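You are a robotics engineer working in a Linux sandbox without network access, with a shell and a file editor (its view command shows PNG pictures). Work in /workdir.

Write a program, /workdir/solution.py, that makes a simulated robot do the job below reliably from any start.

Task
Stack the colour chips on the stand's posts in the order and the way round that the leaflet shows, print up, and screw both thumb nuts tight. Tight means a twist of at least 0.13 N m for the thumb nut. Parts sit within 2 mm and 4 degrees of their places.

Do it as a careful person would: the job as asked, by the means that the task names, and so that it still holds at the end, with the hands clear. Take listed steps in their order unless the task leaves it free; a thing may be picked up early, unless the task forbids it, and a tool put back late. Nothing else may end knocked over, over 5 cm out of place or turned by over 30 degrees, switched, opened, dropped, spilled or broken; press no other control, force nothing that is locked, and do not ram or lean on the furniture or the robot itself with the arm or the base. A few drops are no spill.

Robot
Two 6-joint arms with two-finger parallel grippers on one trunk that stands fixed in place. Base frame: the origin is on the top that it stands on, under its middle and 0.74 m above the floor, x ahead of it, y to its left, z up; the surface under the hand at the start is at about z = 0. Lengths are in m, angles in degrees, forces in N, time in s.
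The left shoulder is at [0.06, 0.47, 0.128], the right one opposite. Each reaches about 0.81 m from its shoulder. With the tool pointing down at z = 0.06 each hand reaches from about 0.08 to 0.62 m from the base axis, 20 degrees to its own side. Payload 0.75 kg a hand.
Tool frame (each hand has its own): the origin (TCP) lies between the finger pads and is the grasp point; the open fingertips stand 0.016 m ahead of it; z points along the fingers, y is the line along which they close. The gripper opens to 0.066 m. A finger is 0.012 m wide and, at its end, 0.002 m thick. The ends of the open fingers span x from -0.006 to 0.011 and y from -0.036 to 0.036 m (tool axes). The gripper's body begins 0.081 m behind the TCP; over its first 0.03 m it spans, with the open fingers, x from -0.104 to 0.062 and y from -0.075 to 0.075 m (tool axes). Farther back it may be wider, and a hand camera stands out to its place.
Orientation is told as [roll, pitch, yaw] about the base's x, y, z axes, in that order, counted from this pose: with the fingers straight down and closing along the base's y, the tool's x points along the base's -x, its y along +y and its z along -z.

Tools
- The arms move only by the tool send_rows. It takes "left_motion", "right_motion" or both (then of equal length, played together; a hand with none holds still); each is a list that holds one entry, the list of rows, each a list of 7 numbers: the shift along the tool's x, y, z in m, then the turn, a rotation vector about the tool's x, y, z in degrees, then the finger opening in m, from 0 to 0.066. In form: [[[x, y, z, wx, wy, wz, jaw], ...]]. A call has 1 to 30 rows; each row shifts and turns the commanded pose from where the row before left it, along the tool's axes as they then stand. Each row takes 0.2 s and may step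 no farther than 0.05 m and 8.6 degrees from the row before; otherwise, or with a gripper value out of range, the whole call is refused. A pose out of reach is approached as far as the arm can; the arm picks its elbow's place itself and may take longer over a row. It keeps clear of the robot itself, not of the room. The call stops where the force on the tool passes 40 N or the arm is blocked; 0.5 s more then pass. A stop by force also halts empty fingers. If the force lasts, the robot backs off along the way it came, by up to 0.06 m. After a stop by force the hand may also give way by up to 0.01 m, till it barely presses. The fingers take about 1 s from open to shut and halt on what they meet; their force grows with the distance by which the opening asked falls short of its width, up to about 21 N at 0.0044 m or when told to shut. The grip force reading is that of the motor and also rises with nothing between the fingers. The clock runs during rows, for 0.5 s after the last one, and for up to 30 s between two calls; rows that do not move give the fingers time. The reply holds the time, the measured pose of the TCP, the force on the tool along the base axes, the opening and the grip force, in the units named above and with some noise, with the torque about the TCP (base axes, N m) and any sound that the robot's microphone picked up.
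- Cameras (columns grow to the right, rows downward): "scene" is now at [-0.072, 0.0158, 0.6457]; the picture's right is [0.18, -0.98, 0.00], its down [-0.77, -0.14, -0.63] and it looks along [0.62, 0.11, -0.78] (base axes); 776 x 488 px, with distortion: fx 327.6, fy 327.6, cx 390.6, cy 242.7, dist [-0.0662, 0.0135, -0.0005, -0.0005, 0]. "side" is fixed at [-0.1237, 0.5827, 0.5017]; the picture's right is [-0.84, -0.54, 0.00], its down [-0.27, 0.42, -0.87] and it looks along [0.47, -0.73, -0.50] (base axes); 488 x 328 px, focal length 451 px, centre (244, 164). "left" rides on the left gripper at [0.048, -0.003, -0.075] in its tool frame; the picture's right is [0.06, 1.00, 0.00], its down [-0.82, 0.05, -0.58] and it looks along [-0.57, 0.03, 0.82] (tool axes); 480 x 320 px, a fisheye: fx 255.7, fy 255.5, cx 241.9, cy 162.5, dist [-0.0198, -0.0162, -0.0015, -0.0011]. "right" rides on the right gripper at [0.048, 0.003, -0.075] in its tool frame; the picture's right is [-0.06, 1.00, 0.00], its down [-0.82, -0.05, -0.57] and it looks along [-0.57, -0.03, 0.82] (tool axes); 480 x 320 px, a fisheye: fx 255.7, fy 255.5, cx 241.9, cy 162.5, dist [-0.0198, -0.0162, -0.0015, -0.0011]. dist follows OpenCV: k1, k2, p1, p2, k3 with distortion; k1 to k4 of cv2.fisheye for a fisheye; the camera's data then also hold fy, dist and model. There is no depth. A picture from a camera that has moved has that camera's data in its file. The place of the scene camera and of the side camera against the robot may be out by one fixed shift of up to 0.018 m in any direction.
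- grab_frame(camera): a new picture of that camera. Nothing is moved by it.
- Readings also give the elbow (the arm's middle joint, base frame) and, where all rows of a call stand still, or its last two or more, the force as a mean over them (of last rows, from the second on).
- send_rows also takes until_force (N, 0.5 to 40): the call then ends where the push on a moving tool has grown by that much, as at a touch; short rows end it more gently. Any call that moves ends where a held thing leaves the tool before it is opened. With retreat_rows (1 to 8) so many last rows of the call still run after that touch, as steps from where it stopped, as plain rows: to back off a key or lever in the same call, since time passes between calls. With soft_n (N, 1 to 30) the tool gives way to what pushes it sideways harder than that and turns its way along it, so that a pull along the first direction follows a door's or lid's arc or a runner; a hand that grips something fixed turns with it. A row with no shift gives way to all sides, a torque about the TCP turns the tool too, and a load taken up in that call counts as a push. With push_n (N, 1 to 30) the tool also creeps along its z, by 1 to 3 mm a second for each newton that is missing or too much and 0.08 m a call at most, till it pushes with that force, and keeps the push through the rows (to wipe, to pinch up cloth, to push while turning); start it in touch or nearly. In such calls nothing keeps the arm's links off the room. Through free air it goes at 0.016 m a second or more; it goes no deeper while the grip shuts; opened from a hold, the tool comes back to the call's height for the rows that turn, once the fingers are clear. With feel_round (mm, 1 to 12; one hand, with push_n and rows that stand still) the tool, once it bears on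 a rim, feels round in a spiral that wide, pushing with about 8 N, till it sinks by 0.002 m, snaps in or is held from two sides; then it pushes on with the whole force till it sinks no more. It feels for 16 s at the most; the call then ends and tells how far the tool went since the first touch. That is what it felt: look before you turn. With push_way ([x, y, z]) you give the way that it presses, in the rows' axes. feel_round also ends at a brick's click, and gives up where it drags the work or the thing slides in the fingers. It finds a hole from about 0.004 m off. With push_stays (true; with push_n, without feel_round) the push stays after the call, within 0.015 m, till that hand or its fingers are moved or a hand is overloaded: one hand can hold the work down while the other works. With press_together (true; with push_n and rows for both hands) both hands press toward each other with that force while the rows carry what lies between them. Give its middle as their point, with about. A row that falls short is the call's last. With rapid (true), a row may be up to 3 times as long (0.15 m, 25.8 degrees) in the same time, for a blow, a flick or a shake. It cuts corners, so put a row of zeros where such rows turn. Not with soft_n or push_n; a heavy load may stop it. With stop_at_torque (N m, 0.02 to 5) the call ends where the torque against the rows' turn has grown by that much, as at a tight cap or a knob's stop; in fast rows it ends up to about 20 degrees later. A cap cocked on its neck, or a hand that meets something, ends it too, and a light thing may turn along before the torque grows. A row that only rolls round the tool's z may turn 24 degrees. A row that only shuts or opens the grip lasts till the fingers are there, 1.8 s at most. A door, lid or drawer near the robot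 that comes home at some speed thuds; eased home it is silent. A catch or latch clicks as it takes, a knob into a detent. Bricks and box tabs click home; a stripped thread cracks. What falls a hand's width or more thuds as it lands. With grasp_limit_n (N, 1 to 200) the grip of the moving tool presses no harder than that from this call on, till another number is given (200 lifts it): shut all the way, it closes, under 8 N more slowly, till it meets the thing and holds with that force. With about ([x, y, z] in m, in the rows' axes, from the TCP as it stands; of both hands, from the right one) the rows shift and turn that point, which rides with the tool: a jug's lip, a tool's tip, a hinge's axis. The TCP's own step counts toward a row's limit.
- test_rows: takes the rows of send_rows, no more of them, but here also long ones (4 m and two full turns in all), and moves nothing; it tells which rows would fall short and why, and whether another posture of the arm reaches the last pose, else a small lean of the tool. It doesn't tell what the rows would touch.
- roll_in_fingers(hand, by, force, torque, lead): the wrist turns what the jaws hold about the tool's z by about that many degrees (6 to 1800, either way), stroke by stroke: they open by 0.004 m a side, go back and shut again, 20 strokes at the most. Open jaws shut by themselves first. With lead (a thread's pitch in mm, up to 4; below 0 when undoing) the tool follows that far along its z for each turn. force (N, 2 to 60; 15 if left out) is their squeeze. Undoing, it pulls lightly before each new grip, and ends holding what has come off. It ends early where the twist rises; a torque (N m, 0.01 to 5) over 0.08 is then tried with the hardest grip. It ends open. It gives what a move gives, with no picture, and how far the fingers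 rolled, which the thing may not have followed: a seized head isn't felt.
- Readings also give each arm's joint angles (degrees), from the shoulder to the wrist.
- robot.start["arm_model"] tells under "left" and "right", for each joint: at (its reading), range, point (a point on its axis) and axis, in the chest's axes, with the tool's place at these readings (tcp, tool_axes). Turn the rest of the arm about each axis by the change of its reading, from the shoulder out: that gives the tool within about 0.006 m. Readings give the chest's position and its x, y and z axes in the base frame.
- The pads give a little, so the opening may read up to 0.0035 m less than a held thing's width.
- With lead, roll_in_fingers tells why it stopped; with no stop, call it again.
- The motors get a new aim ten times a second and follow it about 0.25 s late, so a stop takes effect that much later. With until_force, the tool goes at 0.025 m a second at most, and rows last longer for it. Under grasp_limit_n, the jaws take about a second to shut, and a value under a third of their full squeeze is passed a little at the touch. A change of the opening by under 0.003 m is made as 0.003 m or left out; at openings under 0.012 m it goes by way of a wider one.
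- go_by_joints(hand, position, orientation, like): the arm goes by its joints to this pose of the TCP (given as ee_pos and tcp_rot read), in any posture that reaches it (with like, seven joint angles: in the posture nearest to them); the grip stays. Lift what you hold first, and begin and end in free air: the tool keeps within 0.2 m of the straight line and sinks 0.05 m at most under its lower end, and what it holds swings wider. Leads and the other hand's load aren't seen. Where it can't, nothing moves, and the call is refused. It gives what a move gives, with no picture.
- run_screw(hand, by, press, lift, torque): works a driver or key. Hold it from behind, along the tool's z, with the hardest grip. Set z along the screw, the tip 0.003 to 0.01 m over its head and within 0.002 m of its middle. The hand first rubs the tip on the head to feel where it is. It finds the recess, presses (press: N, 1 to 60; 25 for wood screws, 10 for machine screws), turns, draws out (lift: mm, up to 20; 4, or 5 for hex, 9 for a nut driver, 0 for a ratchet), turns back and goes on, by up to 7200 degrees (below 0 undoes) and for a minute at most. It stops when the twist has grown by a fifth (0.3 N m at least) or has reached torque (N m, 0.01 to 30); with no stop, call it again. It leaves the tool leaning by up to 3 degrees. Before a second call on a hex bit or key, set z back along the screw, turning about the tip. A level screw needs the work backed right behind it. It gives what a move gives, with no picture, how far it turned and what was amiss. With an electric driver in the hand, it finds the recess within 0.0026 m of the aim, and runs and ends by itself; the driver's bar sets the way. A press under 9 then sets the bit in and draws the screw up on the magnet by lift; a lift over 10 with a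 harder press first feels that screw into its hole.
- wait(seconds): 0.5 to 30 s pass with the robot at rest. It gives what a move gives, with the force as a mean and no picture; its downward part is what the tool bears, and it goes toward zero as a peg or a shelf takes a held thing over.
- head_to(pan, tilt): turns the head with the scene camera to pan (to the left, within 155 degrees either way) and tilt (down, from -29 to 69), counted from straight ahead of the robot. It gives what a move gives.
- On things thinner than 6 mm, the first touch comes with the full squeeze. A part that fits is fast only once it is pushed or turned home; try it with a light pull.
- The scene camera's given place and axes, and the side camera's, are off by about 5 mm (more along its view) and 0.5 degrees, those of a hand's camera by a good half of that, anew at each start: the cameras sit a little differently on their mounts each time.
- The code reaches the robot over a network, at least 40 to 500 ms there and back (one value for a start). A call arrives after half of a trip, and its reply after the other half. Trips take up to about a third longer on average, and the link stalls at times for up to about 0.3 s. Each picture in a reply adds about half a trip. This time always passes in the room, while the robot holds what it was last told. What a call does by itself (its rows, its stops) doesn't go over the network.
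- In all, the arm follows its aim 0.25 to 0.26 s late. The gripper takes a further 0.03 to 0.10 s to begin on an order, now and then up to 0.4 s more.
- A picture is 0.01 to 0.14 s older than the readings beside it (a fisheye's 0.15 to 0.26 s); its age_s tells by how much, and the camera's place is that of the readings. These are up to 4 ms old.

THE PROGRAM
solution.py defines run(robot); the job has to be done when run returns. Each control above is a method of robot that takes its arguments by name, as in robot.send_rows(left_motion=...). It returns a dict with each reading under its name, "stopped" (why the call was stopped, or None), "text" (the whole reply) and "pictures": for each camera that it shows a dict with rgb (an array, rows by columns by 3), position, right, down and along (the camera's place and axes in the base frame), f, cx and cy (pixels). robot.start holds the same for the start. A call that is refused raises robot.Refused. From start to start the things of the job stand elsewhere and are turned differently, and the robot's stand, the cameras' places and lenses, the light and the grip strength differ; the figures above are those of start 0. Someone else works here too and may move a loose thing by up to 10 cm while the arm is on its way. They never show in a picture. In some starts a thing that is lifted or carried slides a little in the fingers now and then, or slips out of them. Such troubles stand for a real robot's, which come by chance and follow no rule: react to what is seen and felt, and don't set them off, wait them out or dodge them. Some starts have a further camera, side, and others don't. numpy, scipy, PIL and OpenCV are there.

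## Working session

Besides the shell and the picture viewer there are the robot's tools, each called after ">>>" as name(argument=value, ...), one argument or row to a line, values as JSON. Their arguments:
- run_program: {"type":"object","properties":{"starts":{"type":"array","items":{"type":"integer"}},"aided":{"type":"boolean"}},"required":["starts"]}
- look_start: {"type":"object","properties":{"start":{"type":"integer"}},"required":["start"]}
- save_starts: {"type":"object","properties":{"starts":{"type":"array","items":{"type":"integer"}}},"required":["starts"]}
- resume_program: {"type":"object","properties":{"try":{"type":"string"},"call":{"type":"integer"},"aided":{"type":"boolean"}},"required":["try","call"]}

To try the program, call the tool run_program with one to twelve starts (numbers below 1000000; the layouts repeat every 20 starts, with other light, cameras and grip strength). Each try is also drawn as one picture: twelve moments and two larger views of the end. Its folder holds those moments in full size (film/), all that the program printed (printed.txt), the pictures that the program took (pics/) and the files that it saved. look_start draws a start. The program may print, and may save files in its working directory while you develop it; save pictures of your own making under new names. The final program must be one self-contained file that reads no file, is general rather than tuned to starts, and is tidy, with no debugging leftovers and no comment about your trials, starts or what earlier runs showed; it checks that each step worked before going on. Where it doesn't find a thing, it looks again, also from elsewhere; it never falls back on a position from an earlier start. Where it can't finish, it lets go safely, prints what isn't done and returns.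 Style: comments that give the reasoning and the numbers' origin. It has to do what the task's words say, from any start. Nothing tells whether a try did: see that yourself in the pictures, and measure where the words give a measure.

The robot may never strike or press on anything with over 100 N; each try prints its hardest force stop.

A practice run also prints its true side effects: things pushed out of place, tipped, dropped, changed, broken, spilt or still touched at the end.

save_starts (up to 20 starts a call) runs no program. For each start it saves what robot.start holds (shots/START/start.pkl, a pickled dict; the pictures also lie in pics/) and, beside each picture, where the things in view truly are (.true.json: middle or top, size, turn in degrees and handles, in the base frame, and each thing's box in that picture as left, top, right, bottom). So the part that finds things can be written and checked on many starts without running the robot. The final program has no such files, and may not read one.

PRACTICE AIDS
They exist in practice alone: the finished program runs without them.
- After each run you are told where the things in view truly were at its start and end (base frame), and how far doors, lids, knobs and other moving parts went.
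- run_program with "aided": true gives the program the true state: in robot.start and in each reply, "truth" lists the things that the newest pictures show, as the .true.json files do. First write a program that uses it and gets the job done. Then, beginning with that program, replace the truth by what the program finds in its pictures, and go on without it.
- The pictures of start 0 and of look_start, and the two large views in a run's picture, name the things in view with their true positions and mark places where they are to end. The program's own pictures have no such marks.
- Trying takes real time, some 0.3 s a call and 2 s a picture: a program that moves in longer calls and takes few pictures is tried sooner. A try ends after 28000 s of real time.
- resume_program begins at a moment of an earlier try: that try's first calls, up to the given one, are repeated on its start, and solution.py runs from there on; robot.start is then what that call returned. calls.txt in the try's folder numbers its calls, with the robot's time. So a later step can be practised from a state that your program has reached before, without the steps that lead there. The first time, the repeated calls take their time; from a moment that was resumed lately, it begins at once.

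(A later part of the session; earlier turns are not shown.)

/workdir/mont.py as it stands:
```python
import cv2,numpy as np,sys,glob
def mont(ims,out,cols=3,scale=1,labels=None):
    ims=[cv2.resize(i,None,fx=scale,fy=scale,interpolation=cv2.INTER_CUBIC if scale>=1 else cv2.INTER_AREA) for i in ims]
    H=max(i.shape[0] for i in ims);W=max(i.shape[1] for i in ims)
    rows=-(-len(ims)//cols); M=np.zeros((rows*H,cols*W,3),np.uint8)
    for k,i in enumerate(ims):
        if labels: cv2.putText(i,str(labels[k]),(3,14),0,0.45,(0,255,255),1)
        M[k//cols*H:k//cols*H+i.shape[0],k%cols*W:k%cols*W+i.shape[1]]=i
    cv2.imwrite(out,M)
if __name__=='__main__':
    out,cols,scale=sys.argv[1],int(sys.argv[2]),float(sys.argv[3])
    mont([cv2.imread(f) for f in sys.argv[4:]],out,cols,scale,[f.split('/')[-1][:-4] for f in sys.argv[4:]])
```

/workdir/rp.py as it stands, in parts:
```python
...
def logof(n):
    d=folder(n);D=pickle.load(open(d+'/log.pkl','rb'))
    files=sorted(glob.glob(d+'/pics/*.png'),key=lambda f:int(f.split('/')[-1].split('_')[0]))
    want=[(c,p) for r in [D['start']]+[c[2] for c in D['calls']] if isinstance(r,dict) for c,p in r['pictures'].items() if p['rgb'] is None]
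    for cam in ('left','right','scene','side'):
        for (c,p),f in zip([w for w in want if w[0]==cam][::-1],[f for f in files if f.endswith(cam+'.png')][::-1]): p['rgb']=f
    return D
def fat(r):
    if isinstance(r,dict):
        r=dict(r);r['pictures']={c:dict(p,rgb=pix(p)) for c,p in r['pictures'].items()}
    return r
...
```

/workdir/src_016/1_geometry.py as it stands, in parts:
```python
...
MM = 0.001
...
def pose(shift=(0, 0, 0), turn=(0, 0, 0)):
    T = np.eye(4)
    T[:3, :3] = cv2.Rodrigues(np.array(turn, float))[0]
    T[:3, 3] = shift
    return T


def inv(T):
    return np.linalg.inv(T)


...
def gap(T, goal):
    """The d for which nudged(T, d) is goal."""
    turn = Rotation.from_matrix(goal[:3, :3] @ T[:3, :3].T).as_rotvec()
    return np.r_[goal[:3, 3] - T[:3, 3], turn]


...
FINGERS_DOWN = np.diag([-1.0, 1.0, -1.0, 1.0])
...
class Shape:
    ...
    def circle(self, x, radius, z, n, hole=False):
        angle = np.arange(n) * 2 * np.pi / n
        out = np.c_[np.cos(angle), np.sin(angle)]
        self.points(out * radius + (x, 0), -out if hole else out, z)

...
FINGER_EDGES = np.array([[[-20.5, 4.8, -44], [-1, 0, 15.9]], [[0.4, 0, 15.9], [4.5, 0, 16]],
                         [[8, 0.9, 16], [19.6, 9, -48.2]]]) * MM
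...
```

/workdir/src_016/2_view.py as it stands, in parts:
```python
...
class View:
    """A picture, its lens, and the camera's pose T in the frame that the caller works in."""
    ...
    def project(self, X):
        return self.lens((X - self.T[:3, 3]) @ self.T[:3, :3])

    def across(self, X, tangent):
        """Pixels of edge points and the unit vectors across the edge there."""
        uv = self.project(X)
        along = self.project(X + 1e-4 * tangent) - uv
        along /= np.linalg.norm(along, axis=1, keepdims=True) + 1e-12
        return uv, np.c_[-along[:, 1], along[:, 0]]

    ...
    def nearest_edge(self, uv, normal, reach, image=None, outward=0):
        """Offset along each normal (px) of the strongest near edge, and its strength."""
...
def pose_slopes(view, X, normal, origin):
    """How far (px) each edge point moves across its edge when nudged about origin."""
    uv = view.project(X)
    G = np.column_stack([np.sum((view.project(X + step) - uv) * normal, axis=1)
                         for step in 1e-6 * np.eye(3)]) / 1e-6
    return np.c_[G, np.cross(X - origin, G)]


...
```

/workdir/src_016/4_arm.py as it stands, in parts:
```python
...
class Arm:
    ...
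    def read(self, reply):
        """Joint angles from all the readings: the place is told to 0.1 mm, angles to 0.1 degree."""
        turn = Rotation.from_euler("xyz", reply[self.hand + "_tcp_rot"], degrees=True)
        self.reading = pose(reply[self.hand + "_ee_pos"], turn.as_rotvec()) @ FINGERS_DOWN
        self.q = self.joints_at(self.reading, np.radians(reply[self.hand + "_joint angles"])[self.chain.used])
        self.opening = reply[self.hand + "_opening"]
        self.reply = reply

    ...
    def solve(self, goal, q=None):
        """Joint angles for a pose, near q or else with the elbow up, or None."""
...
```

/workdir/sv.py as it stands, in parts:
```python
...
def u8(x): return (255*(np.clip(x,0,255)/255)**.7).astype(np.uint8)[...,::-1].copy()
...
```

```bash
cd /workdir; sed -n 1,330p src/5_job.py
```

```text
# ---------------------------------------------------------------- grips

CHIP_JAW, NUT_JAW = 0.058, 0.040          # 7 to 8 mm of room a side
# Sections through a finger (z, x from, x to, thickness), and boxes round the camera, the
# gripper's body and the wrist (z, x from, x to, half width), in tool axes and mm.
FINGER_SECTIONS = [(16, -1, 7, 3), (8, -4, 10, 5), (-5, -8, 12, 9), (-25, -15, 16, 16), (-45, -21, 26, 32)]
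BODY_SECTIONS = [(-62, 30, 70, 20), (-81, -104, 62, 75), (-140, -60, 60, 75), (-230, -40, 40, 40)]


def tops_under(thing, X, margin=0.0):
    """How high the thing reaches over the table at each of the points X, or 0 where it isn't."""
    T = flat(*thing.T[:3, 3]) if thing.shape is NUT else thing.T
    local, tops = carry(inv(T), X), np.zeros(len(X))
    for low, high in thing.shape.boxes:
        over = np.all((local > low - margin)[:, :2] & (local < high + margin)[:, :2], axis=1)
        tops = np.maximum(tops, over * (X[:, 2] + high[2] - local[:, 2]))
    return tops


def lift_needed(tool, width, jaw, things):
    """How much higher than tool the hand must stay to shut from jaw to width clear of the things."""
    points = [(x, side * y, z) for z, x0, x1, thick in FINGER_SECTIONS for x in np.linspace(x0, x1, 3)
              for y in np.arange(width / 2 / MM + 2, jaw / 2 / MM + thick + 1, 3) for side in (1, -1)]
    points += [(x, y, z) for z, x0, x1, half in BODY_SECTIONS for x in np.linspace(x0, x1, 9)
               for y in np.linspace(-half, half, 9)]
    X = carry(tool, np.array(points) * MM)
    return max((tops_under(thing, X, 2 * MM) - X[:, 2]).max() for thing in things)


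# How far from its middle a chip is taken (mm), which way round, and with what lean, which brings the
# wrist nearer. For threading, the camera must look into both holes from near by and from above.
THREADING_GRIPS = list(itertools.product((0, -15, 12), (0, 180), (0, 12)))
ALL_GRIPS = THREADING_GRIPS + list(itertools.product((0, -15, -30), (0, 180), (20, 0)))


def chip_grips(T, things, kinds):
    """Tool poses, in the chip's axes, that take it by its long edges, the best first. The tips go
    4 mm under it, which puts it in the middle of the 10 mm pads, or as deep as there is room."""
    for x, yaw, lean in kinds:
        grip = (pose((x * MM, 0, -7 * MM), (0, -lean * DEG, 0)) @ flat(0, 0, 0, yaw * DEG)
                @ FINGERS_DOWN @ pose((-PAD_X, 0, -TIP_Z)))
        lift = lift_needed(T @ grip, CHIP_WIDTH, CHIP_JAW, things)
        if lift < 5 * MM:
            yield raised(grip, max(lift, 0))


def nut_grip(lean=0.0, x=PAD_X):
    """The tool's pose in the nut's axes, with the tips just past the head and the head's middle
    x from the wrist's axis. Over 3 mm off the pads' middle, the round head is squeezed out."""
    return pose((0, 0, 2 * MM), (0, -lean, 0)) @ FINGERS_DOWN @ pose((-x, 0, 6.5 * MM - TIP_Z))


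# ---------------------------------------------------------------- the job

HEAD_POSES = [(-10, 54), (-30, 62), (15, 60), (-10, 40), (-10, 69)]       # pan, tilt
WORK_AREA = (-0.05, 0), (0.3, 0.45)       # middle and half size: the board and the table round it
CHIP_ENTRY = flat(SEAT_X, 0, POST_TOP + CHIP_THICK)       # a chip on the posts' tips, in the stand's axes
PARKED = {"left": flat(0.25, 0.38, 0.25) @ FINGERS_DOWN, "right": flat(0.25, -0.42, 0.25) @ FINGERS_DOWN}


class Job:
    """All poses are in the board's frame: its middle, at the table's height."""

    def __init__(self, robot):
        self.robot = robot
        self.arms = [Arm(robot, "right"), Arm(robot, "left")]
        self.board = Thing("board", BOARD, np.eye(4))
        self.stand = Thing("stand", stand_shape(), None)
        self.pole = Thing("head's pole", POLE, None)
        self.chips = {name: Thing(name, CHIP, None) for name in CHIP_COLOURS}     # T is None while lost
        self.stand_match = 0.0         # how well its foot showed when it was last checked
        self.order = None
        self.stacked = []
        self.nuts = []                 # those that lie about
        self.seated = {}               # post's number: the nut on it
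        self.turned = {}               # post's number: how far its nut has been turned
        self.tight = set()

    def others(self, *but):
        """The things whose places are known and that no hand holds."""
        things = [self.board, self.stand, self.pole, *self.chips.values(), *self.nuts, *self.seated.values()]
        but = [*but, *self.stacked, *(arm.held for arm in self.arms)]
        return [thing for thing in things if thing.T is not None and thing not in but]

    # -- finding things

    def scene_views(self):
        for pan, tilt in HEAD_POSES:
            for arm in self.arms:
                self.park(arm)
            self.robot.head_to(pan=pan, tilt=tilt)
            view = View(self.robot.grab_frame(camera="scene")["pictures"]["scene"])
            board = find_board(view)
            if board is not None:
                # The camera's own error is up to 15 mm; beyond that, the board has been moved.
                if self.pole.T is None or np.abs(gap(board, inv(self.pole.T))[:2]).max() > 15 * MM:
                    self.pole.T = inv(board)
                    for arm in self.arms:
                        arm.rebase(inv(board))
                yield view

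    def survey(self):
        """Find whatever is missing with the scene camera, turning the head until all is found."""
        def missing():
            lost = [thing.name for thing in (self.stand, *self.chips.values()) if thing.T is None]
            return lost + ["leaflet"] * (self.order is None)

        for view in self.scene_views() if missing() else ():
            self.order = self.order or read_leaflet(view)
            found = self.stand.T is None and find_stand(view, len(self.stacked))
            if found:
                self.stand.T, self.stand.doubt, self.stand_match = found.T, NUDGED, 0.0
            for chip in self.chips.values() if self.stand.T is not None else ():
                found = chip.T is None and find_chip(view, chip.name, *WORK_AREA, [RAIL_TOP + CHIP_THICK])
                if found:
                    chip.T, chip.doubt = found.T, NUDGED
                    if all(arm.white is not None for arm in self.arms):
                        self.study_chip(chip)
            if not missing():
                break
        if missing():
            raise Trouble("can't find: " + ", ".join(missing()))

    def calibrate(self, arm):
        """Learn an arm's errors from high over its half of the board, where they do no harm."""
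        mounted = matched = False
        for x, y, z, yaw in ((-0.07, 0.18, 0.18, 0), (-0.05, 0.22, 0.14, -50), (-0.05, 0.15, 0.14, 40)):
            self.travel(arm, flat(x, y * arm.side, z, yaw * arm.side * DEG) @ FINGERS_DOWN, WIDE_OPEN)
            mounted = mounted or arm.find_mount()
            view = arm.picture()
            if arm.locate(view, self.others()):
                matched = True
                arm.white = white_of(view) if arm.white is None else arm.white
        if not matched:
            raise Trouble("the %s hand's camera doesn't show the board" % arm.hand)

    def look(self, arm):
        """One picture tells how the held thing sits, where the hand is and where the things are."""
        view = arm.picture()
        if arm.held is not None:
            (fit_held_chip if arm.held.shape is CHIP else follow_nut)(view, arm.held)
        arm.locate(view, self.others())
        return view

    def see(self, arm, thing):
        """Look, and make sure that the thing is still where it was: anyone may have moved it."""
        if thing.doubt is not None:
            thing.doubt = NUDGED if thing is self.stand else thing.doubt + NUDGED
        view = self.look(arm)
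        if thing.shape is NUT:
            there = follow_nut(view, thing)
        elif thing.shape is CHIP:
            there = is_there(view, thing)
        else:
            there = thing.match > 0.4 or thing.seen < 30        # a held chip can hide the whole stand
        if not there:
            self.lose(thing)

    def lose(self, thing):
        (self.stand if thing is self.board else thing).T = None      # a search for the stand finds the board too
        raise Trouble("the %s is no longer where it was" % thing.name)

    def check_stand(self, arm, tool):
        """On the way to tool, stop beside the stand, with the hand turned so that neither the fingers
        nor what they hold hide the far side and the far end of its foot."""
        tool = flat(0, 0, 0, -arm.side * np.sign(tool[0, 0]) * 30 * DEG) @ tool
        tool[:2, 3] = self.stand.T[:2, 3] + (0, arm.side * 0.07)
        self.travel(arm, tool)
        self.see(arm, self.stand)
        if self.stand.match < 0.8 * self.stand_match:           # shifted lengthwise, it still shows its sides
            self.lose(self.stand)
        self.stand_match = self.stand.match
        for number, nut in self.seated.items():
            nut.T = self.stand.T @ flat(*POSTS[number, :2], self.nut_height(number))

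    # -- moving about

    def park(self, arm):
        goal = arm.base @ PARKED[arm.hand]
        if np.linalg.norm(gap(arm.tool, goal)[:3]) > 0.04:
            arm.rise()
            arm.go(goal, step=0.04)

    def travel(self, arm, goal, jaw=None):
        """To the place over goal, with the other arm out of the way."""
        for other in self.arms:
            if other is not arm:
                self.park(other)
        arm.rise()
        arm.go(at_height(goal, max(goal[2, 3], TRAVEL_Z)), jaw=jaw)

    def home_in(self, arm, target, place, height, within):
        """Poise over a place (in the target's axes) for the held thing, or else for the tool, until
        the pictures show that the way down ends near enough. Returns the tool's goal."""
        def goal():
            return target.T @ place @ (np.eye(4) if arm.held is None else inv(arm.held.T))

        for attempt in range(8):
            arm.poise(goal(), height)
            self.see(arm, target)
            held = arm.held
            points = TIPS if held is None else carry(held.T, HOLES if held.shape is CHIP else NUT_FOOT)
            if arm.miss(goal(), points) < within * (1 + 0.15 * attempt):
                return goal()
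        raise Trouble("the %s hand doesn't settle over the %s" % (arm.hand, target.name))

    def take(self, arm, thing, grip):
        chip = thing.shape is CHIP
        self.travel(arm, thing.T @ grip, CHIP_JAW if chip else NUT_JAW)
        self.see(arm, thing)
        within = 2.5 * MM if chip else 1.2 * MM
        for _ in range(3):                       # another joint may slip on the way down
            goal = self.home_in(arm, thing, grip, 0.022, within)
            arm.lower(goal[2, 3])
            if arm.miss(goal, TIPS) < 2 * within:
                break
        arm.grip(0)
        # The pads give, so the opening reads up to 3.5 mm less than the width.
        if not -4.5 * MM < arm.opening - (CHIP_WIDTH if chip else NUT_WIDTH) < 1.5 * MM:
            arm.grip(CHIP_JAW if chip else NUT_JAW)
            self.lose(thing)
        # The fingers centre and square what they shut on.
        thing.T = nudged(inv(grip), gap(inv(grip), inv(arm.tool) @ thing.T) * (1, 0, 1, 0, 1, 0))
        arm.held = thing
        if not chip:
            self.look(arm)
        arm.rise()

    def let_go(self, arm):
        thing, arm.held = arm.held, None
        thing.T = arm.tool @ thing.T
        arm.grip(CHIP_JAW if thing.shape is CHIP else NUT_JAW)
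        arm.rise()

    def set_down(self, arm, place):
        thing = arm.held
        self.travel(arm, place @ inv(thing.T))
        self.look(arm)
        goal = self.home_in(arm, self.board, place, 0.015, 3 * MM)
        arm.lower(goal[2, 3])
        self.let_go(arm)
        thing.T = flat(*thing.T[:2, 3], place[2, 3], yaw_of(thing.T))
        thing.doubt = spread(2, 2, 0, 0, 0, 2) if thing.shape is CHIP else None

    # -- chips

    def plan_carry(self, chip, start, goal, kinds=ALL_GRIPS, ignored=()):
        """An arm and a grip that take the chip from start to goal, or None."""
        for grip in chip_grips(start, self.others(chip, *ignored), kinds):
            for arm in self.arms:
                if arm.reaches(goal @ grip) and arm.reaches(start @ grip):
                    return arm, grip
        return None

    def look_over(self, T):
        """Bring the camera of whichever arm gets there over a place. Returns that arm."""
        for back, lean in ((0, 0), (0.03, 20 * DEG), (0.08, 30 * DEG)):
            tool = pose((T[0, 3] - back, T[1, 3], TRAVEL_Z), (0, -lean, 0)) @ FINGERS_DOWN
            for arm in self.arms:
                if self.has_room(arm, tool):
                    self.travel(arm, tool, WIDE_OPEN)
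                    return arm
        raise Trouble("no hand gets near enough to look")

    def study_chip(self, chip):
        """A close look, which tells the height and tilt of a chip that is off its rails."""
        T = chip.T
        if np.linalg.norm(gap(T, self.stand.T)[:2]) < 0.06 and self.is_stacked(self.look_over(self.stand.T), chip):
            return
        chip.T = None
        view = self.look(self.look_over(T))
        found = find_chip(view, chip.name, T[:2, 3], (0.14, 0.14), (0.005, 0.02, 0.035, 0.055, 0.075))
        if found and is_there(view, found):
            chip.T, chip.doubt = found.T, spread(1, 1, 1, 1, 1, 1)

    def is_stacked(self, arm, chip):
        """Look whether the chip lies on top of the stack, and if so count it in."""
        seat = flat(SEAT_X, 0, PEDESTAL_TOP + (len(self.stacked) + 1) * CHIP_THICK)
        chip.T, chip.doubt, self.stand.doubt = self.stand.T @ seat, spread(2, 2, 1, 1, 1, 2), NUDGED
        view = self.look(arm)
        # A hole that had missed its post would be a post's width off, or as high as its tip.
        off = np.abs(carry(chip.T, HOLES) - carry(self.stand.T @ seat, HOLES))
        fits = is_there(view, chip) and np.all(off < (3.5 * MM, 3.5 * MM, 5 * MM))
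        chip.T, chip.doubt = self.stand.T @ seat, NUDGED
        # The black chip has no edges against the stand's foot, but it hides the light pedestal.
        if fits or (chip.name == "black" and colour_share(view, chip) > 0.5):
            self.stand.shape = stand_shape(len(self.stacked) + 1)
            self.stacked.append(chip)
        else:
            chip.T = None
        return chip in self.stacked

    def fetch_chip(self, chip, goal):
        """Get the chip into a hand that can take it to goal. Returns that arm."""
        plan = self.plan_carry(chip, chip.T, goal)
        if not plan:
            raise Trouble("no hand can take the %s chip" % chip.name)
        arm, grip = plan
        self.take(arm, chip, grip)
        return arm

    def lying_at(self, place, *but):
        """The things that leave no room at a place for a chip and the fingers round it."""
        room = carry(flat(*place[:3, 3]), np.mgrid[-52:53:8, -36:37:8, :1].reshape(3, -1).T * MM)
        return [thing for thing in self.others(self.board, *but) if tops_under(thing, room).max() > 0]

    def pass_on(self, chip, goal):
        """Lay the chip on the rails where it can be taken for threading, making room there if need be."""
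        def stop_for(thing, taken=None):
            for place in sorted(RACK_PLACES, key=lambda place: (len(self.lying_at(place, thing)), abs(place[1, 3]))):
                if (place is not taken and self.plan_carry(thing, place, goal, THREADING_GRIPS, self.lying_at(place))
                        and self.plan_carry(thing, thing.T, place)):
                    return place
            return None

        place = stop_for(chip)
        if place is not None:
            for other in self.lying_at(place, chip):
                spare = stop_for(other, place) if other.shape is CHIP else None
                if spare is None or self.lying_at(spare, other):
                    raise Trouble("no room to pass the %s chip on" % chip.name)
                self.set_down(self.fetch_chip(other, spare), spare)
            self.set_down(self.fetch_chip(chip, place), place)

    def thread(self, arm, chip):
        """Lower the held chip 5 mm past the posts' tips. Tells whether both went through its holes."""
        self.check_stand(arm, self.stand.T @ CHIP_ENTRY @ inv(chip.T))
        if chip.match < 0.5:
```

```bash
cd /workdir; sed -n 331,620p src/5_job.py; cat dev/log.py; cat build.sh
```

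```text
            raise Trouble("can't make out how the %s chip sits in the fingers" % chip.name)
        self.travel(arm, self.stand.T @ CHIP_ENTRY @ inv(chip.T))
        goal = self.home_in(arm, self.stand, CHIP_ENTRY, 0.01, 1.0 * MM)
        arm.lower(goal[2, 3] - 5 * MM)
        self.see(arm, self.stand)
        holes = carry(inv(self.stand.T) @ arm.tool @ chip.T, HOLES - (0, 0, CHIP_THICK)) - POSTS
        return holes[:, 2].max() < -2 * MM and np.abs(holes[:, :2]).max() < 2 * MM

    def stack(self, chip):
        if chip in self.stacked:
            return
        goal = self.stand.T @ CHIP_ENTRY
        if not self.plan_carry(chip, chip.T, goal, THREADING_GRIPS):
            self.pass_on(chip, goal)
        arm = self.fetch_chip(chip, goal)
        if not (self.thread(arm, chip) or self.thread(arm, chip)):
            raise Trouble("the %s chip didn't go over the posts" % chip.name)
        # Down the posts, till the fingertips are 3 mm over the stack.
        top = PEDESTAL_TOP + len(self.stacked) * CHIP_THICK
        way = carry(arm.tool, TIPS)[0, 2] - top - 3 * MM
        if way > 3 * MM:
            arm.go(raised(arm.tool, -way), step=4 * MM)
        self.let_go(arm)
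        if not self.is_stacked(arm, chip):
            raise Trouble("the %s chip doesn't lie on the stack" % chip.name)

    # -- nuts

    def has_room(self, arm, tool, nut=None):
        return lift_needed(tool, NUT_WIDTH, NUT_JAW, self.others(nut)) < 0 and arm.reaches(tool)

    def ground_at(self, T):
        """The height of whatever lies under a place."""
        return max(tops_under(thing, T[None, :3, 3])[0].round(4) for thing in (self.board, self.stand))

    def find_nut(self, arm):
        """A loose nut: a brass patch in the scene camera that a close look bears out."""
        for view in self.scene_views():
            for nut in self.seated.values():
                view.hide(carry(nut.T, NUT_HULL[::4]), 6)
            self.nuts = [Thing("nut", NUT, T) for T in find_nuts(view, *WORK_AREA)
                         if view.shows(view.project(T[:3, 3]))]
            # The stack's yellow and orange edges can pass for brass, so the stand comes last.
            for nut in sorted(self.nuts, key=lambda nut: -np.linalg.norm(gap(self.stand.T, nut.T)[:2])):
                if self.study_nut(arm, nut):
                    return nut
                nut.T = None
        raise Trouble("can't find a thumb nut")

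    def study_nut(self, arm, nut):
        """The nut's pose, from its silhouettes as seen from three sides. Tells whether they fit a nut."""
        x, y = nut.T[:2, 3]
        silhouettes = []
        for yaw, aside in ((50, -0.11), (-50, 0.11), (0, 0), (100, -0.11), (-100, 0.11), (0, -0.11), (0, 0.11)):
            tool = flat(x, y, TRAVEL_Z, yaw * DEG) @ flat(-0.005, aside, 0) @ FINGERS_DOWN
            if len(silhouettes) < 3 and self.has_room(arm, tool, nut):
                self.travel(arm, tool, WIDE_OPEN)
                silhouette = nut_silhouette(self.look(arm), flat(*nut.T[:3, 3]))
                silhouettes += [silhouette] if silhouette else []
        if len(silhouettes) < 2:
            return False
        misfit, nut.T = nut_pose(silhouettes, self.ground_at)
        return misfit < 6

    def fetch_nut(self, arm):
        nut = self.find_nut(arm)
        for _ in range(3):                       # one that is upside down goes by way of its side
            if tilt_of(nut.T) > 0.1:
                self.stand_up(arm, nut)
                if not self.study_nut(arm, nut):
                    raise Trouble("the nut has rolled away")
        for yaw in sorted(range(-150, 181, 30), key=abs) if tilt_of(nut.T) < 0.1 else ():
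            nut.T = flat(*nut.T[:3, 3], yaw * DEG)
            if self.has_room(arm, nut.T @ nut_grip(), nut):
                return self.take(arm, nut, nut_grip())
        raise Trouble("can't get the fingers round the nut")

    def spare_place(self, arm, nut, grip, tilt=0.0):
        """A pose between the emptied rails where the nut can be set down with that grip, or None."""
        for y in (-0.15, -0.22, 0.15):
            for yaw in sorted(range(-135, 181, 45), key=abs):
                place = resting(flat(-0.072, y, 0, yaw * DEG) @ pose(turn=(0, -tilt, 0)), BOARD_TOP + MM)
                if self.has_room(arm, place @ grip, nut) and not self.lying_at(place, nut):
                    return place
        return None

    def stand_up(self, arm, nut):
        """Take a tipped nut with the hand leaning its way, and set it down leaning the other. The
        gripper's body clears the table up to 40 degrees either way."""
        tilt, axis = tilt_of(nut.T), nut.T[:3, 2]
        turn = min(tilt, 80 * DEG)
        yaws = np.arange(8) * TURN / 8 if tilt > 170 * DEG else [np.arctan2(-axis[1], -axis[0])]
        for yaw in yaws:
            for sign in (1, -1):
                T = flat(*nut.T[:3, 3], yaw + np.pi * (sign < 0)) @ pose(turn=(0, -sign * tilt, 0))
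                grip = nut_grip(sign * (turn / 2 - tilt))
                if self.has_room(arm, T @ grip, nut):
                    place = self.spare_place(arm, nut, grip, sign * (tilt - turn))
                    if place is not None:
                        nut.T = T
                        self.take(arm, nut, grip)
                        return self.set_down(arm, place)
        raise Trouble("can't get the fingers round the tipped nut")

    def seat_nut(self, arm, number):
        """Set the held nut on a post. Its bore lets it sink 3 mm before the thread begins."""
        nut, gripped = arm.held, arm.held.T
        entry = flat(*POSTS[number]) @ pose(-NUT_FOOT[0])
        self.check_stand(arm, self.stand.T @ entry @ inv(nut.T))
        self.travel(arm, self.stand.T @ entry @ inv(nut.T))
        goal = self.home_in(arm, self.stand, entry, 0.012, 0.8 * MM)
        # One camera can't tell a slide down the pads from a slide across them.
        if np.linalg.norm(gap(gripped, nut.T)[:3]) > 1 * MM:
            raise Trouble("the nut has slid in the fingers")
        arm.lower(goal[2, 3] - 5 * MM, press=0.45 * DEG)
        self.see(arm, self.stand)
        if carry(arm.tool @ nut.T, NUT_FOOT[0])[2] > POST_TOP - 1.5 * MM:
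            raise Trouble("the nut didn't go over the post")
        self.nuts.remove(nut)
        self.seated[number], self.turned[number] = nut, 0
        nut.T, arm.held = arm.tool @ nut.T, None

    def nut_height(self, number):
        """The middle of a nut on its post: 78 mm where the thread begins, 1 mm less for each turn."""
        return (78.1 - np.clip(self.turned[number] / TURN, 0, 6)) * MM

    def regrip_nut(self, arm, number, back, x, within):
        """Open, turn the wrist back, and make sure that the nut stands x from the wrist's axis:
        farther off, it would act as a crank and drag the loose stand about."""
        nut = self.seated[number]
        arm.grip(NUT_JAW)
        arm.roll(max(-back, -ROLL_END - arm.q[5]), NUT_JAW)
        nut.T = flat(*nut.T[:2, 3], self.nut_height(number), yaw_of(arm.tool @ FINGERS_DOWN))
        self.see(arm, nut)
        grip = raised(nut_grip(0, x), 0.075 - nut.T[2, 3])          # as for a nut halfway down the thread
        off = gap(arm.tool, nut.T @ grip)
        if np.linalg.norm(off[:2]) > within or not -6 * MM < off[2] < 3 * MM:
            self.home_in(arm, nut, grip, 0.012, 1.0 * MM)
        arm.lower((nut.T @ grip)[2, 3], within=2 * MM)

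    def turn_nut(self, arm, number, angle, **options):
        """One turn of the wrist with the nut in the fingers. Returns the wrist's torque."""
        start = arm.q[5]
        try:
            torque = arm.roll(angle, 0, **options)
        finally:
            self.turned[number] += arm.q[5] - start
        if arm.opening < 0.018:
            raise Trouble("the fingers have lost the nut")
        return torque

    def run_down(self, arm, number):
        """Spin the nut down its free thread in quick strokes. After one of 270 degrees, the
        fingers shut across the way in which the nut was off the axis, and so centre it."""
        while True:
            angle = min(FREE_THREAD - self.turned[number], ROLL_END - arm.q[5])
            self.turn_nut(arm, number, angle, stop_at_torque=0.12)
            if self.turned[number] > FREE_THREAD - 30 * DEG:
                return
            self.regrip_nut(arm, number, 270 * DEG, 0, 2.5 * MM)

    def tighten(self, arm, number, angle):
        """Turn on by up to angle in small steps, with the nut in the pads' middle. Tells whether it is tight.

        The wrist's own friction takes 0.06 N m. Over the nut's last 25 degrees the torque climbs to
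        0.2 N m, in jerks of 0.04, and on the seat it shoots up. So 0.29 N m is only met on the seat, and
        leaves the nut well over the 0.13 N m asked for. If the stand or the pads give way before that,
        the nut has been past those 25 degrees all the same."""
        self.regrip_nut(arm, number, arm.q[5], PAD_X, 1.0 * MM)
        arm.grip(0)
        torque = strained = 0
        while arm.q[5] < angle:
            step = (8 if torque < 0.1 else 3 if torque < 0.16 else 1.5) * DEG
            torque = self.turn_nut(arm, number, step)
            strained += step * (torque > 0.2)
            if torque > 0.29 or strained > 20 * DEG:
                return True
        return False

    def fasten(self, number):
        goal = self.stand.T @ flat(*POSTS[number]) @ nut_grip()
        arm = next((arm for arm in self.arms if arm.reaches(goal)), self.arms[0])
        if number in self.seated:                # after trouble, look whether it is still on the post
            self.check_stand(arm, goal)
            self.travel(arm, self.seated[number].T @ nut_grip(), NUT_JAW)
            if not follow_nut(self.look(arm), self.seated[number]):
                del self.seated[number]
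        if number in self.seated:                # and feel whether it is down already
            tight = self.tighten(arm, number, 70 * DEG)
        else:
            self.fetch_nut(arm)
            self.seat_nut(arm, number)
            tight = False
        if not tight and self.turned[number] < FREE_THREAD:
            self.run_down(arm, number)
        while not tight and self.turned[number] < FREE_THREAD + 3 * TURN:
            tight = self.tighten(arm, number, ROLL_END)
        arm.grip(NUT_JAW)
        arm.rise()
        if not tight or self.turned[number] < FREE_THREAD - TURN:
            raise Trouble("the nut binds before it is down" if tight else "the nut doesn't come tight")
        self.tight.add(number)

    # -- the whole

    def put_away(self, arm):
        """Set down whatever the hand holds, on a free place, to be found and gripped afresh."""
        thing = arm.held
        if thing is None:
            return
        if thing.shape is NUT:
            place = self.spare_place(arm, thing, inv(thing.T))
        else:
            place = next((place for place in sorted(RACK_PLACES, key=lambda place: abs(place[1, 3]))
                          if not self.lying_at(place) and arm.reaches(place @ inv(thing.T))), None)
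        if place is None:
            raise Trouble("no room to set the %s down" % thing.name)
        self.set_down(arm, place)
        thing.T = None

    def persist(self, step, *arguments):
        """Try a step till it has worked. Each try begins with empty hands and with all things found."""
        for tries_left in reversed(range(8)):
            try:
                self.take_stock()
                for arm in self.arms:
                    self.survey()
                    self.put_away(arm)
                self.survey()
                return step(*arguments)
            except Trouble as trouble:
                if not tries_left:
                    raise
                print("Trying again:", trouble)

    def take_stock(self):
        """Bring both hands into free air, and find out whether they still hold what they held."""
        for arm in self.arms:
            if arm.jaw == 0:
                arm.grip(0)                      # emptied fingers take a second to shut
                if arm.held is not None and arm.opening < 0.018:
                    arm.held.T, arm.held = None, None
                if arm.held is None:
                    arm.grip(min(max(arm.opening + 0.016, NUT_JAW), WIDE_OPEN))
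            arm.rise()
            arm.restart()

    def do(self):
        for arm in self.arms:
            self.persist(self.calibrate, arm)
        for name in self.order:
            self.persist(self.stack, self.chips[name])
        for number in range(len(POSTS)):
            self.persist(self.fasten, number)

    def leave(self):
        """End with empty hands that are clear of the work, as far as each move allows."""
        for step, *arguments in [(self.take_stock,), *((s, arm) for s in (self.put_away, self.park) for arm in self.arms)]:
            try:
                step(*arguments)
            except Trouble as trouble:
                print("While leaving:", trouble)

    def undone(self):
        chips = ["the %s chip is not stacked" % name for name, chip in self.chips.items() if chip not in self.stacked]
        return chips + ["nut %d is not tight" % (number + 1) for number in range(len(POSTS)) if number not in self.tight]


def run(robot):
    job = Job(robot)
    try:
        job.do()
    except Trouble as trouble:
        print("Giving up:", trouble)
    job.leave()
    print("Not done: " + "; ".join(job.undone()) if job.undone() else "All chips are stacked and both nuts are tight.")

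import pickle, time, traceback, copy
class Logged:
    def __init__(s, robot):
        s._r = robot; s.start = robot.start; s.Refused = robot.Refused; s.calls = []; s.t = 0
    def __getattr__(s, name):
        def call(**kw):
            try: r = getattr(s._r, name)(**kw)
            except s.Refused as e:
                s.calls.append((name, kw, 'REFUSED ' + str(e))); raise
            s.calls.append((name, kw, r)); s.t = r.get('time_s', s.t)
            for k in r:
                if 'sound' in k or 'heard' in k: _p('SOUND', r[k])
            return r
        return call
    def save(s, extra=None):
        def slim(r):
            if not isinstance(r, dict): return r
            r = dict(r); r['pictures'] = {c: dict(p, rgb=None, total=int(np.asarray(p['rgb']).sum())) for c, p in r.get('pictures', {}).items()}
            return r
        pickle.dump(dict(start=slim(s.start), calls=[(n, k, slim(r)) for n, k, r in s.calls], extra=extra), open('log.pkl', 'wb'))
_R = None; _looks = {}
def _p(*a): print('%4d %5.0f' % (len(_R.calls), _R.t), *a)
def _f(T): return None if T is None else np.r_[T[:3,3]/MM, Rotation.from_matrix(T[:3,:3]).as_rotvec(degrees=True)].round(1)
def _wrap(cls, name, after=None, before=None):
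    f = getattr(cls, name, None)
    if f is None: return
    def g(*a, **k):
        c = before(*a, **k) if before else None
        r = f(*a, **k)
        if after: after(r, c, *a, **k)
        return r
    setattr(cls, name, g)
def _locate(r, T0, arm, view, things):
    st = [t for t in things if t.name == 'stand']; h = arm.held
    _looks[len(_R.calls)] = dict(T=view.T, mount=arm.mount, white=view.white, opening=arm.opening, things=[(t.name, t.T, t.match) for t in things], held=h and (h.name, h.T))
    _p('    look', arm.hand[0], r, '%.2f' % overall_match(things), 'd', (gap(T0, arm.tool)[:3] / MM).round(1), 'tool', _f(arm.tool @ FINGERS_DOWN),
       *(('stand', _f(st[0].T)[[0, 1, 5]], '%.2f' % st[0].match) if st and st[0].seen else ()),
       *(('held', _f(FINGERS_DOWN @ h.T), '%.2f' % h.match) if h else ()),
       *((round(h.seen_at[0], 1), _f(FINGERS_DOWN @ h.seen_at[1])[:3]) if hasattr(h, 'seen_at') else ()))
_wrap(Arm, 'locate', _locate, lambda arm, *a: arm.tool)
_wrap(Arm, 'miss', lambda r, c, arm, *a: _p('    miss %.1f' % (r / MM), 'res', (arm.aim - arm.q - arm.sag) / DEG, 'sag', arm.sag / DEG))
_wrap(Arm, 'lower', lambda r, c, arm, z, *a, **k: _p('    lower', r, '%.1f' % ((arm.tool[2, 3] - z) / MM), 'F', arm.reply[arm.hand + '_ft_force']))
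_wrap(Arm, 'grip', lambda r, c, arm, j: _p('    grip', j, arm.opening, 'tool', _f(arm.tool @ FINGERS_DOWN)))
_wrap(Arm, 'roll', lambda r, c, arm, a, j, *x, **k: _p('    roll %.0f' % (a / DEG), j, arm.opening, 'T %.3f' % r, 'Mz', arm.reply[arm.hand + '_moment'][2], 'q %.1f' % (arm.q[5] / DEG), _f(arm.tool @ FINGERS_DOWN)[:3]))
_wrap(Job, 'tighten', lambda r, c, job, arm, n, a: _p('  tight', r, 'turned %.0f' % ((job.turned[n] - 6 * TURN) / DEG)))
_wrap(Arm, 'restart', lambda r, c, arm: c and _p('  RESTART', (arm.aim - arm.q) / DEG, arm.reply['text'][-150:]), lambda arm: arm.was_stopped)
_wrap(Arm, 'find_mount', lambda r, c, arm: _p('  mount', r, gap(arm.told_mounts[0], arm.mount)[:3] / MM))
_wrap(Job, 'study_nut', lambda r, c, job, arm, nut: _p('  nut', _f(nut.T), [(round(m, 1), _f(T)[2], round(tilt_of(T) / DEG)) for m, T in sorted(getattr(nut_pose, 'fits', []), key=lambda f: f[0])[:4]]))
for _n in 'calibrate stack check_stand pass_on take set_down let_go fasten find_nut stand_up seat_nut screw tighten study_chip scene_views'.split() + globals().get('_MORE', []):
    _wrap(Job, _n, before=lambda job, *a, _n=_n, **k: _p(_n.upper(), *[getattr(x, 'name', getattr(x, 'hand', None)) or (_f(x) if np.ndim(x) == 2 else x) for x in a]))
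_run = run
def run(robot):
    global _R
    np.set_printoptions(precision=2, suppress=True, linewidth=200, legacy='1.25' if np.__version__ >= '2' else False)
    _R = Logged(robot); t = time.process_time()
    try: _run(_R)
    except Exception: traceback.print_exc(file=__import__('sys').stdout)
    if type(robot).__name__ != 'Replay': _R.save(_looks)
    _p('END cpu %.0f' % (time.process_time() - t)); print('\n' * 3000)
#!/bin/bash
# ./build.sh            final program;  ./build.sh log  final + logging;  ./build.sh exp1 log  experiment
cd /workdir; cat src/[0-9]*.py > solution.py
for d in "$@"; do cat dev/$d.py >> solution.py; done
python3 -m py_compile solution.py
```

```bash
cd /workdir; cat rp.py; cat sv.py; cat show.py; cat smoke.py; cat ed.py; ls runs/016*; grep -h "mount" runs/01[56]*/*/printed.txt runs/01[56]*/printed.txt 2>/dev/null | head -70
```

```text
"""Offline replay of a logged try."""
import pickle,cv2,numpy as np,sys,glob
def pix(p):
    if isinstance(p['rgb'],str):
        a=cv2.imread(p['rgb'])[...,::-1].copy();assert int(a.sum())==p['total'],p['rgb'];return a
    return cv2.imdecode(p['rgb'],1)
def logof(n):
    d=folder(n);D=pickle.load(open(d+'/log.pkl','rb'))
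    files=sorted(glob.glob(d+'/pics/*.png'),key=lambda f:int(f.split('/')[-1].split('_')[0]))
    want=[(c,p) for r in [D['start']]+[c[2] for c in D['calls']] if isinstance(r,dict) for c,p in r['pictures'].items() if p['rgb'] is None]
    for cam in ('left','right','scene','side'):
        for (c,p),f in zip([w for w in want if w[0]==cam][::-1],[f for f in files if f.endswith(cam+'.png')][::-1]): p['rgb']=f
    return D
def fat(r):
    if isinstance(r,dict):
        r=dict(r);r['pictures']={c:dict(p,rgb=pix(p)) for c,p in r['pictures'].items()}
    return r
class End(BaseException): pass
def folder(n):
    a,_,b=str(n).partition(':');return sorted(glob.glob('/workdir/runs/%03d_*%s'%(int(a),'start'+b if b else '')))[0]
class Replay:
    class Refused(Exception): pass
    def __init__(s,n,until=None):
        s.D=logof(n);s.start=fat(s.D['start']);s.calls=[];s.until=until or len(s.D['calls'])
    def __getattr__(s,name):
        def call(**kw):
            if len(s.calls)>=s.until: raise End
            n,k,r=s.D['calls'][len(s.calls)];s.calls.append(0)
            if n!=name: print('DIVERGED at',len(s.calls),n,name);raise End
            if isinstance(r,str): raise s.Refused(r)
            return fat(r)
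        return call
def overlay(M,view,things,blockers=(),scale=2):
    im=cv2.resize((255*(view.rgb[...,::-1]/255)**.7).astype(np.uint8),None,fx=scale,fy=scale,interpolation=cv2.INTER_CUBIC)
    draw(M,im,view,things,blockers,scale);return im
def draw(M,im,view,things,blockers=(),scale=2):
    X,uv,n,o,ow=M['visible_rims'](view,things,blockers)
    if not len(X): return
    d,g=view.nearest_edge(uv,n,1.5,None,ow)
    for u,ok in zip(uv,(abs(d)<.7)&(g>9)): cv2.circle(im,tuple(((u+.5)*scale).astype(int)),1,(0,255,0) if ok else (0,0,255),-1)
def load(n=None):
    src=open(folder(n)+'/solution.py').read() if n else ''.join(open(f).read() for f in sorted(glob.glob('/workdir/src/[0-9]*.py')))
    M={};exec(compile(src,'sol','exec'),M);return M
np.set_printoptions(precision=2,suppress=True,linewidth=200)
from rp import *
from mont import mont
import json,os
M=load();globals().update(M)
def shots():
    for d in sorted(glob.glob('shots/*'),key=lambda d:int(d[6:])):
        st=pickle.load(open(d+'/start.pkl','rb'))
        tr=[]
        for f in sorted(glob.glob(d+'/pics/*.true.json')):
            for t in json.load(open(f))['things']:
                if not any(t['name']==u['name'] and t['centre']==u['centre'] for u in tr): tr.append(t)
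        yield int(d[6:]),st,tr
def u8(x): return (255*(np.clip(x,0,255)/255)**.7).astype(np.uint8)[...,::-1].copy()
def views():
    for n,vs,ch,nu in pickle.load(open('views.pkl','rb')):
        o={}
        for k,d in vs.items():
            w=View.__new__(View);w.__dict__=d;w.rgb=w.rgb.astype(np.float32);o[k]=w
        yield n,o,ch,nu
        for w in o.values(): w.rgb=None
"""show.py RUN[:START] scale call...  -> v/s.png with overlays (prefix r = raw)"""
from sv import *
def shape_of(n): return {'board':BOARD,'stand':stand_shape(1),'nut':NUT}.get(n,POLE if 'pole' in n else CHIP)
def view_at(D,c):
    n,k,r=D['calls'][c-1];v=View(fat(r)['pictures'][k['camera']]);L=D['extra'].get(c);th=[];held=None
    if L:
        v.T=L['mount'];v.white=L['white']
        for side in (1,-1): v.hide((FINGER_OUTLINE+(0,L['opening']/2,0))*(1,side,1))
        v.T=L['T'];v.mount=L['mount'];th=[Thing(n,shape_of(n),T) for n,T,m in L['things']]
        for t,(n,T,m) in zip(th,L['things']): t.match=m
        if L['held']: held=Thing(L['held'][0],shape_of(L['held'][0]),v.T@inv(L['mount'])@L['held'][1])
    return v,th,held
if __name__=='__main__':
    D=logof(sys.argv[1]);sc=float(sys.argv[2]);ims=[]
    for c in sys.argv[3:]:
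        if ':' in c: D=logof(c);continue
        raw=c[0]=='r';v,th,held=view_at(D,int(c.lstrip('r')))
        im=cv2.resize(u8(v.rgb),None,fx=sc,fy=sc,interpolation=cv2.INTER_CUBIC)
        if th and not raw:
            th+=[held] if held else [];draw(M,im,v,th,(),sc)
            for t in th:
                if t.shape is NUT: cv2.polylines(im,[cv2.convexHull(((v.project(carry(t.T,NUT_HULL))+.5)*sc).astype(np.int32))],True,(255,0,255),1)
        ims.append(im)
    mont(ims,'v/s.png',max(1,min(len(ims),int(1950/ims[0].shape[1]))),1,[c for c in sys.argv[3:] if ':' not in c])
from rp import *
M={};exec(compile(open('solution.py').read(),'solution.py','exec'),M)
try: M['run'](Replay(sys.argv[1],int(sys.argv[2])))
except End: pass
class Src:
    def __init__(s,p): s.p='/workdir/'+p;s.t=open(s.p).read()
    def sub(s,a,b,new):
        assert s.t.count(a)==1,(s.t.count(a),a)
        i=s.t.index(a);j=s.t.index(b,i) if b else len(s.t)
        s.t=s.t[:i]+new+s.t[j:];s.save()
    def rep(s,a,new):
        assert s.t.count(a)==1,(s.t.count(a),a)
        s.t=s.t.replace(a,new);s.save()
    def save(s): open(s.p,'w').write(s.t)
G,V,F,A,J,L=[Src(p) for p in 'src/1_geometry.py src/2_view.py src/3_find.py src/4_arm.py src/5_job.py dev/log.py'.split()]
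runs/016_start301:
calls.txt
film
film.png
log.pkl
pics
printed.txt
solution.py

runs/016_start322:
calls.txt
film
film.png
log.pkl
pics
printed.txt
solution.py

runs/016_start343:
calls.txt
film
film.png
log.pkl
pics
printed.txt
solution.py

runs/016_start364:
calls.txt
film
film.png
log.pkl
pics
printed.txt
solution.py

runs/016_start385:
calls.txt
film
film.png
log.pkl
pics
printed.txt
solution.py

runs/016_start406:
calls.txt
film
film.png
log.pkl
pics
printed.txt
solution.py

runs/016_start427:
calls.txt
film
film.png
log.pkl
pics
printed.txt
solution.py

runs/016_start448:
calls.txt
film
film.png
log.pkl
pics
printed.txt
solution.py

runs/016_start469:
calls.txt
film
film.png
log.pkl
pics
printed.txt
solution.py

runs/016_start490:
calls.txt
film
film.png
log.pkl
pics
printed.txt
solution.py

runs/016_start513:
calls.txt
film
film.png
log.pkl
pics
printed.txt
solution.py

runs/016_start536:
calls.txt
film
film.png
log.pkl
pics
printed.txt
solution.py
   6    15   mount True [-1.87  1.66  0.06]
  14    29   mount True [ 2.61  0.41 -4.87]
   6    15   mount True [ 1.7   1.72 -3.62]
  14    31   mount True [-0.83 -1.53  4.17]
   6    15   mount True [-2.12 -0.54  2.41]
  14    28   mount True [-2.09 -0.64  7.66]
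   6    14   mount True [ 0.49  2.16 -0.71]
  14    28   mount True [-2.48 -2.33  0.93]
   6    15   mount True [ 2.44  2.17 -7.04]
  14    29   mount True [2.1  4.39 1.94]
   6    15   mount True [ 0.11 -1.41 -0.23]
  14    28   mount True [ 0.64 -4.19 -4.63]
   6    14   mount True [ 0.07  1.56 -0.82]
  14    28   mount True [1.18 2.88 0.  ]
   6    16   mount True [ 3.02  4.02 -1.54]
  14    30   mount True [-2.57  1.23  4.52]
Trying again: the right hand: stopped in row 14 (right hand): the torque grew by the amount asked; the commanded pose is now the measured one
   6    16   mount True [ 0.39 -1.01  0.42]
  14    30   mount True [-4.35  0.15  2.28]
   6    15   mount True [-0.59  0.05 -1.34]
  14    28   mount True [-1.36  1.4  -1.8 ]
Trying again: the right hand: stopped in row 3 (right hand): the torque grew by the amount asked; the commanded pose is now the measured one
Trying again: the right hand: stopped in row 11 (right hand): the torque grew by the amount asked; the commanded pose is now the measured one
   6    15   mount True [ 1.69  2.33 -1.16]
  14    29   mount True [-3.31  1.04  4.52]
Trying again: the right hand: stopped in row 4 (right hand): the torque grew by the amount asked; the commanded pose is now the measured one
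   6    15   mount True [-1.24 -2.43 -2.26]
  14    29   mount True [-0.71 -0.2  -1.81]
   6    19   mount True [-3.16  1.99  1.12]
  14    34   mount True [ 4.1  -1.61 -0.86]
   6    17   mount False [0. 0. 0.]
   9    20   mount False [0. 0. 0.]
  12    25   mount False [0. 0. 0.]
  16    31   mount True [-4.56  3.03 -0.29]
   6    17   mount True [-0.68  3.26 -1.63]
  14    30   mount True [ 1.26 -1.05  2.05]
   6    17   mount True [ 4.51 -0.12 -3.51]
  14    31   mount True [-1.63  1.69  3.11]
   6    16   mount True [-1.93 -1.62 -1.15]
  14    29   mount True [2.75 2.88 1.7 ]
   6    17   mount True [ 1.74  2.4  -2.67]
  14    31   mount True [-0.96 -1.47  0.92]
   6    18   mount True [ 1.93  0.26 -1.04]
  14    34   mount True [-3.02 -0.24  6.32]
   6    18   mount True [ 2.75 -2.    0.72]
  14    31   mount True [ 1.52 -1.8   1.28]
   6    18   mount True [2.97 0.34 0.81]
  14    34   mount True [-3.08 -1.47  2.72]
Trying again: the right hand: stopped in row 8 (right hand): the torque grew by the amount asked; the commanded pose is now the measured one
Trying again: the right hand: stopped in row 3 (right hand): the torque grew by the amount asked; the commanded pose is now the measured one
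   6    18   mount True [ 1.14  2.75 -0.71]
  14    32   mount True [-0.64 -5.14  1.65]
   6    17   mount True [-0.69  0.76  3.89]
  14    32   mount True [ 2.07 -0.12  6.67]
   6    17   mount True [-1.81  0.21  0.11]
  14    29   mount True [-3.45 -1.89  4.59]
```

```bash
cd /workdir; cat > t33.py <<'E'
from sv import *
def edges(opening):
    X, tangent = [], []
    for side in (1, -1):
        for (a, b), n in zip((FINGER_EDGES + (0, opening / 2, 0)) * (1, side, 1), (24, 8, 24)):
            X.extend(a + np.linspace(0.05, 0.93, n)[:, None] * (b - a)); tangent.extend([b - a] * n)
    return np.array(X), np.array(tangent)
def refine(view,X,tangent,dark,T,reaches=(16, 12, 8, 6, 4, 3, 2, 2)):
    view.T=T
    for reach in reaches:
        uv, normal = view.across(X, tangent)
        offset, strength = view.nearest_edge(uv, normal, reach, dark)
        J = -pose_slopes(view, X, normal, view.T[:3, 3])[:, :3]
        weight = (strength > 4) / (1 + (3 * offset / reach) ** 2)
        step = np.linalg.solve((J.T * weight) @ J + 1e5 * np.eye(3), (J.T * weight) @ offset)
        view.T = pose(step) @ view.T
    return np.mean((strength > 4) & (np.abs(offset) < 0.8)), view.T, offset
def reading(r,h):
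    return pose(r[h+'_ee_pos'],Rotation.from_euler('xyz',r[h+'_tcp_rot'],degrees=True).as_rotvec())@FINGERS_DOWN
if __name__=='__main__':
  D=logof('16:322');ims=[]
  for c in (6,9,12):
    r=D['calls'][c-2][2];v=View(fat(D['calls'][c-1][2])['pictures']['right']);m=inv(reading(r,'right'))@v.told
    X,tg=edges(r['right_opening']);dark = 40 * np.log(np.minimum(v.rgb.max(axis=2), 80) + 10)
    res=[refine(v,X,tg,dark,pose(np.array(d)*MM)@m) for d in itertools.product((-6,0,6),repeat=3)]
    res.sort(key=lambda a:-a[0])
    for a in res[:4]: print(c,r['right_opening'],round(a[0],2),gap(m,a[1])[:3]/MM)
    im=cv2.resize(u8(v.rgb),None,fx=2,fy=2)
    for T,col in ((m,(0,0,255)),(res[0][1],(0,255,0))):
        v.T=T
        for u in v.project(X): cv2.circle(im,tuple(((u+.5)*2).astype(int)),1,col,-1)
    ims.append(im)
  mont(ims,'v/s.png',2,1)
E
python3 t33.py
```

```text
6 0.0661 0.84 [5.7  4.26 0.42]
6 0.0661 0.84 [5.7  4.26 0.42]
6 0.0661 0.83 [5.7  4.26 0.42]
6 0.0661 0.83 [5.69 4.26 0.43]
9 0.0661 0.81 [ 5.03  5.19 -0.37]
9 0.0661 0.8 [ 5.02  5.19 -0.36]
9 0.0661 0.8 [ 5.03  5.19 -0.37]
9 0.0661 0.8 [ 5.03  5.19 -0.37]
12 0.0661 0.62 [5.62 4.58 0.64]
12 0.0661 0.6 [5.63 4.58 0.64]
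12 0.0661 0.6 [5.61 4.57 0.64]
12 0.0661 0.5 [ 5.09  4.49 -1.46]
```

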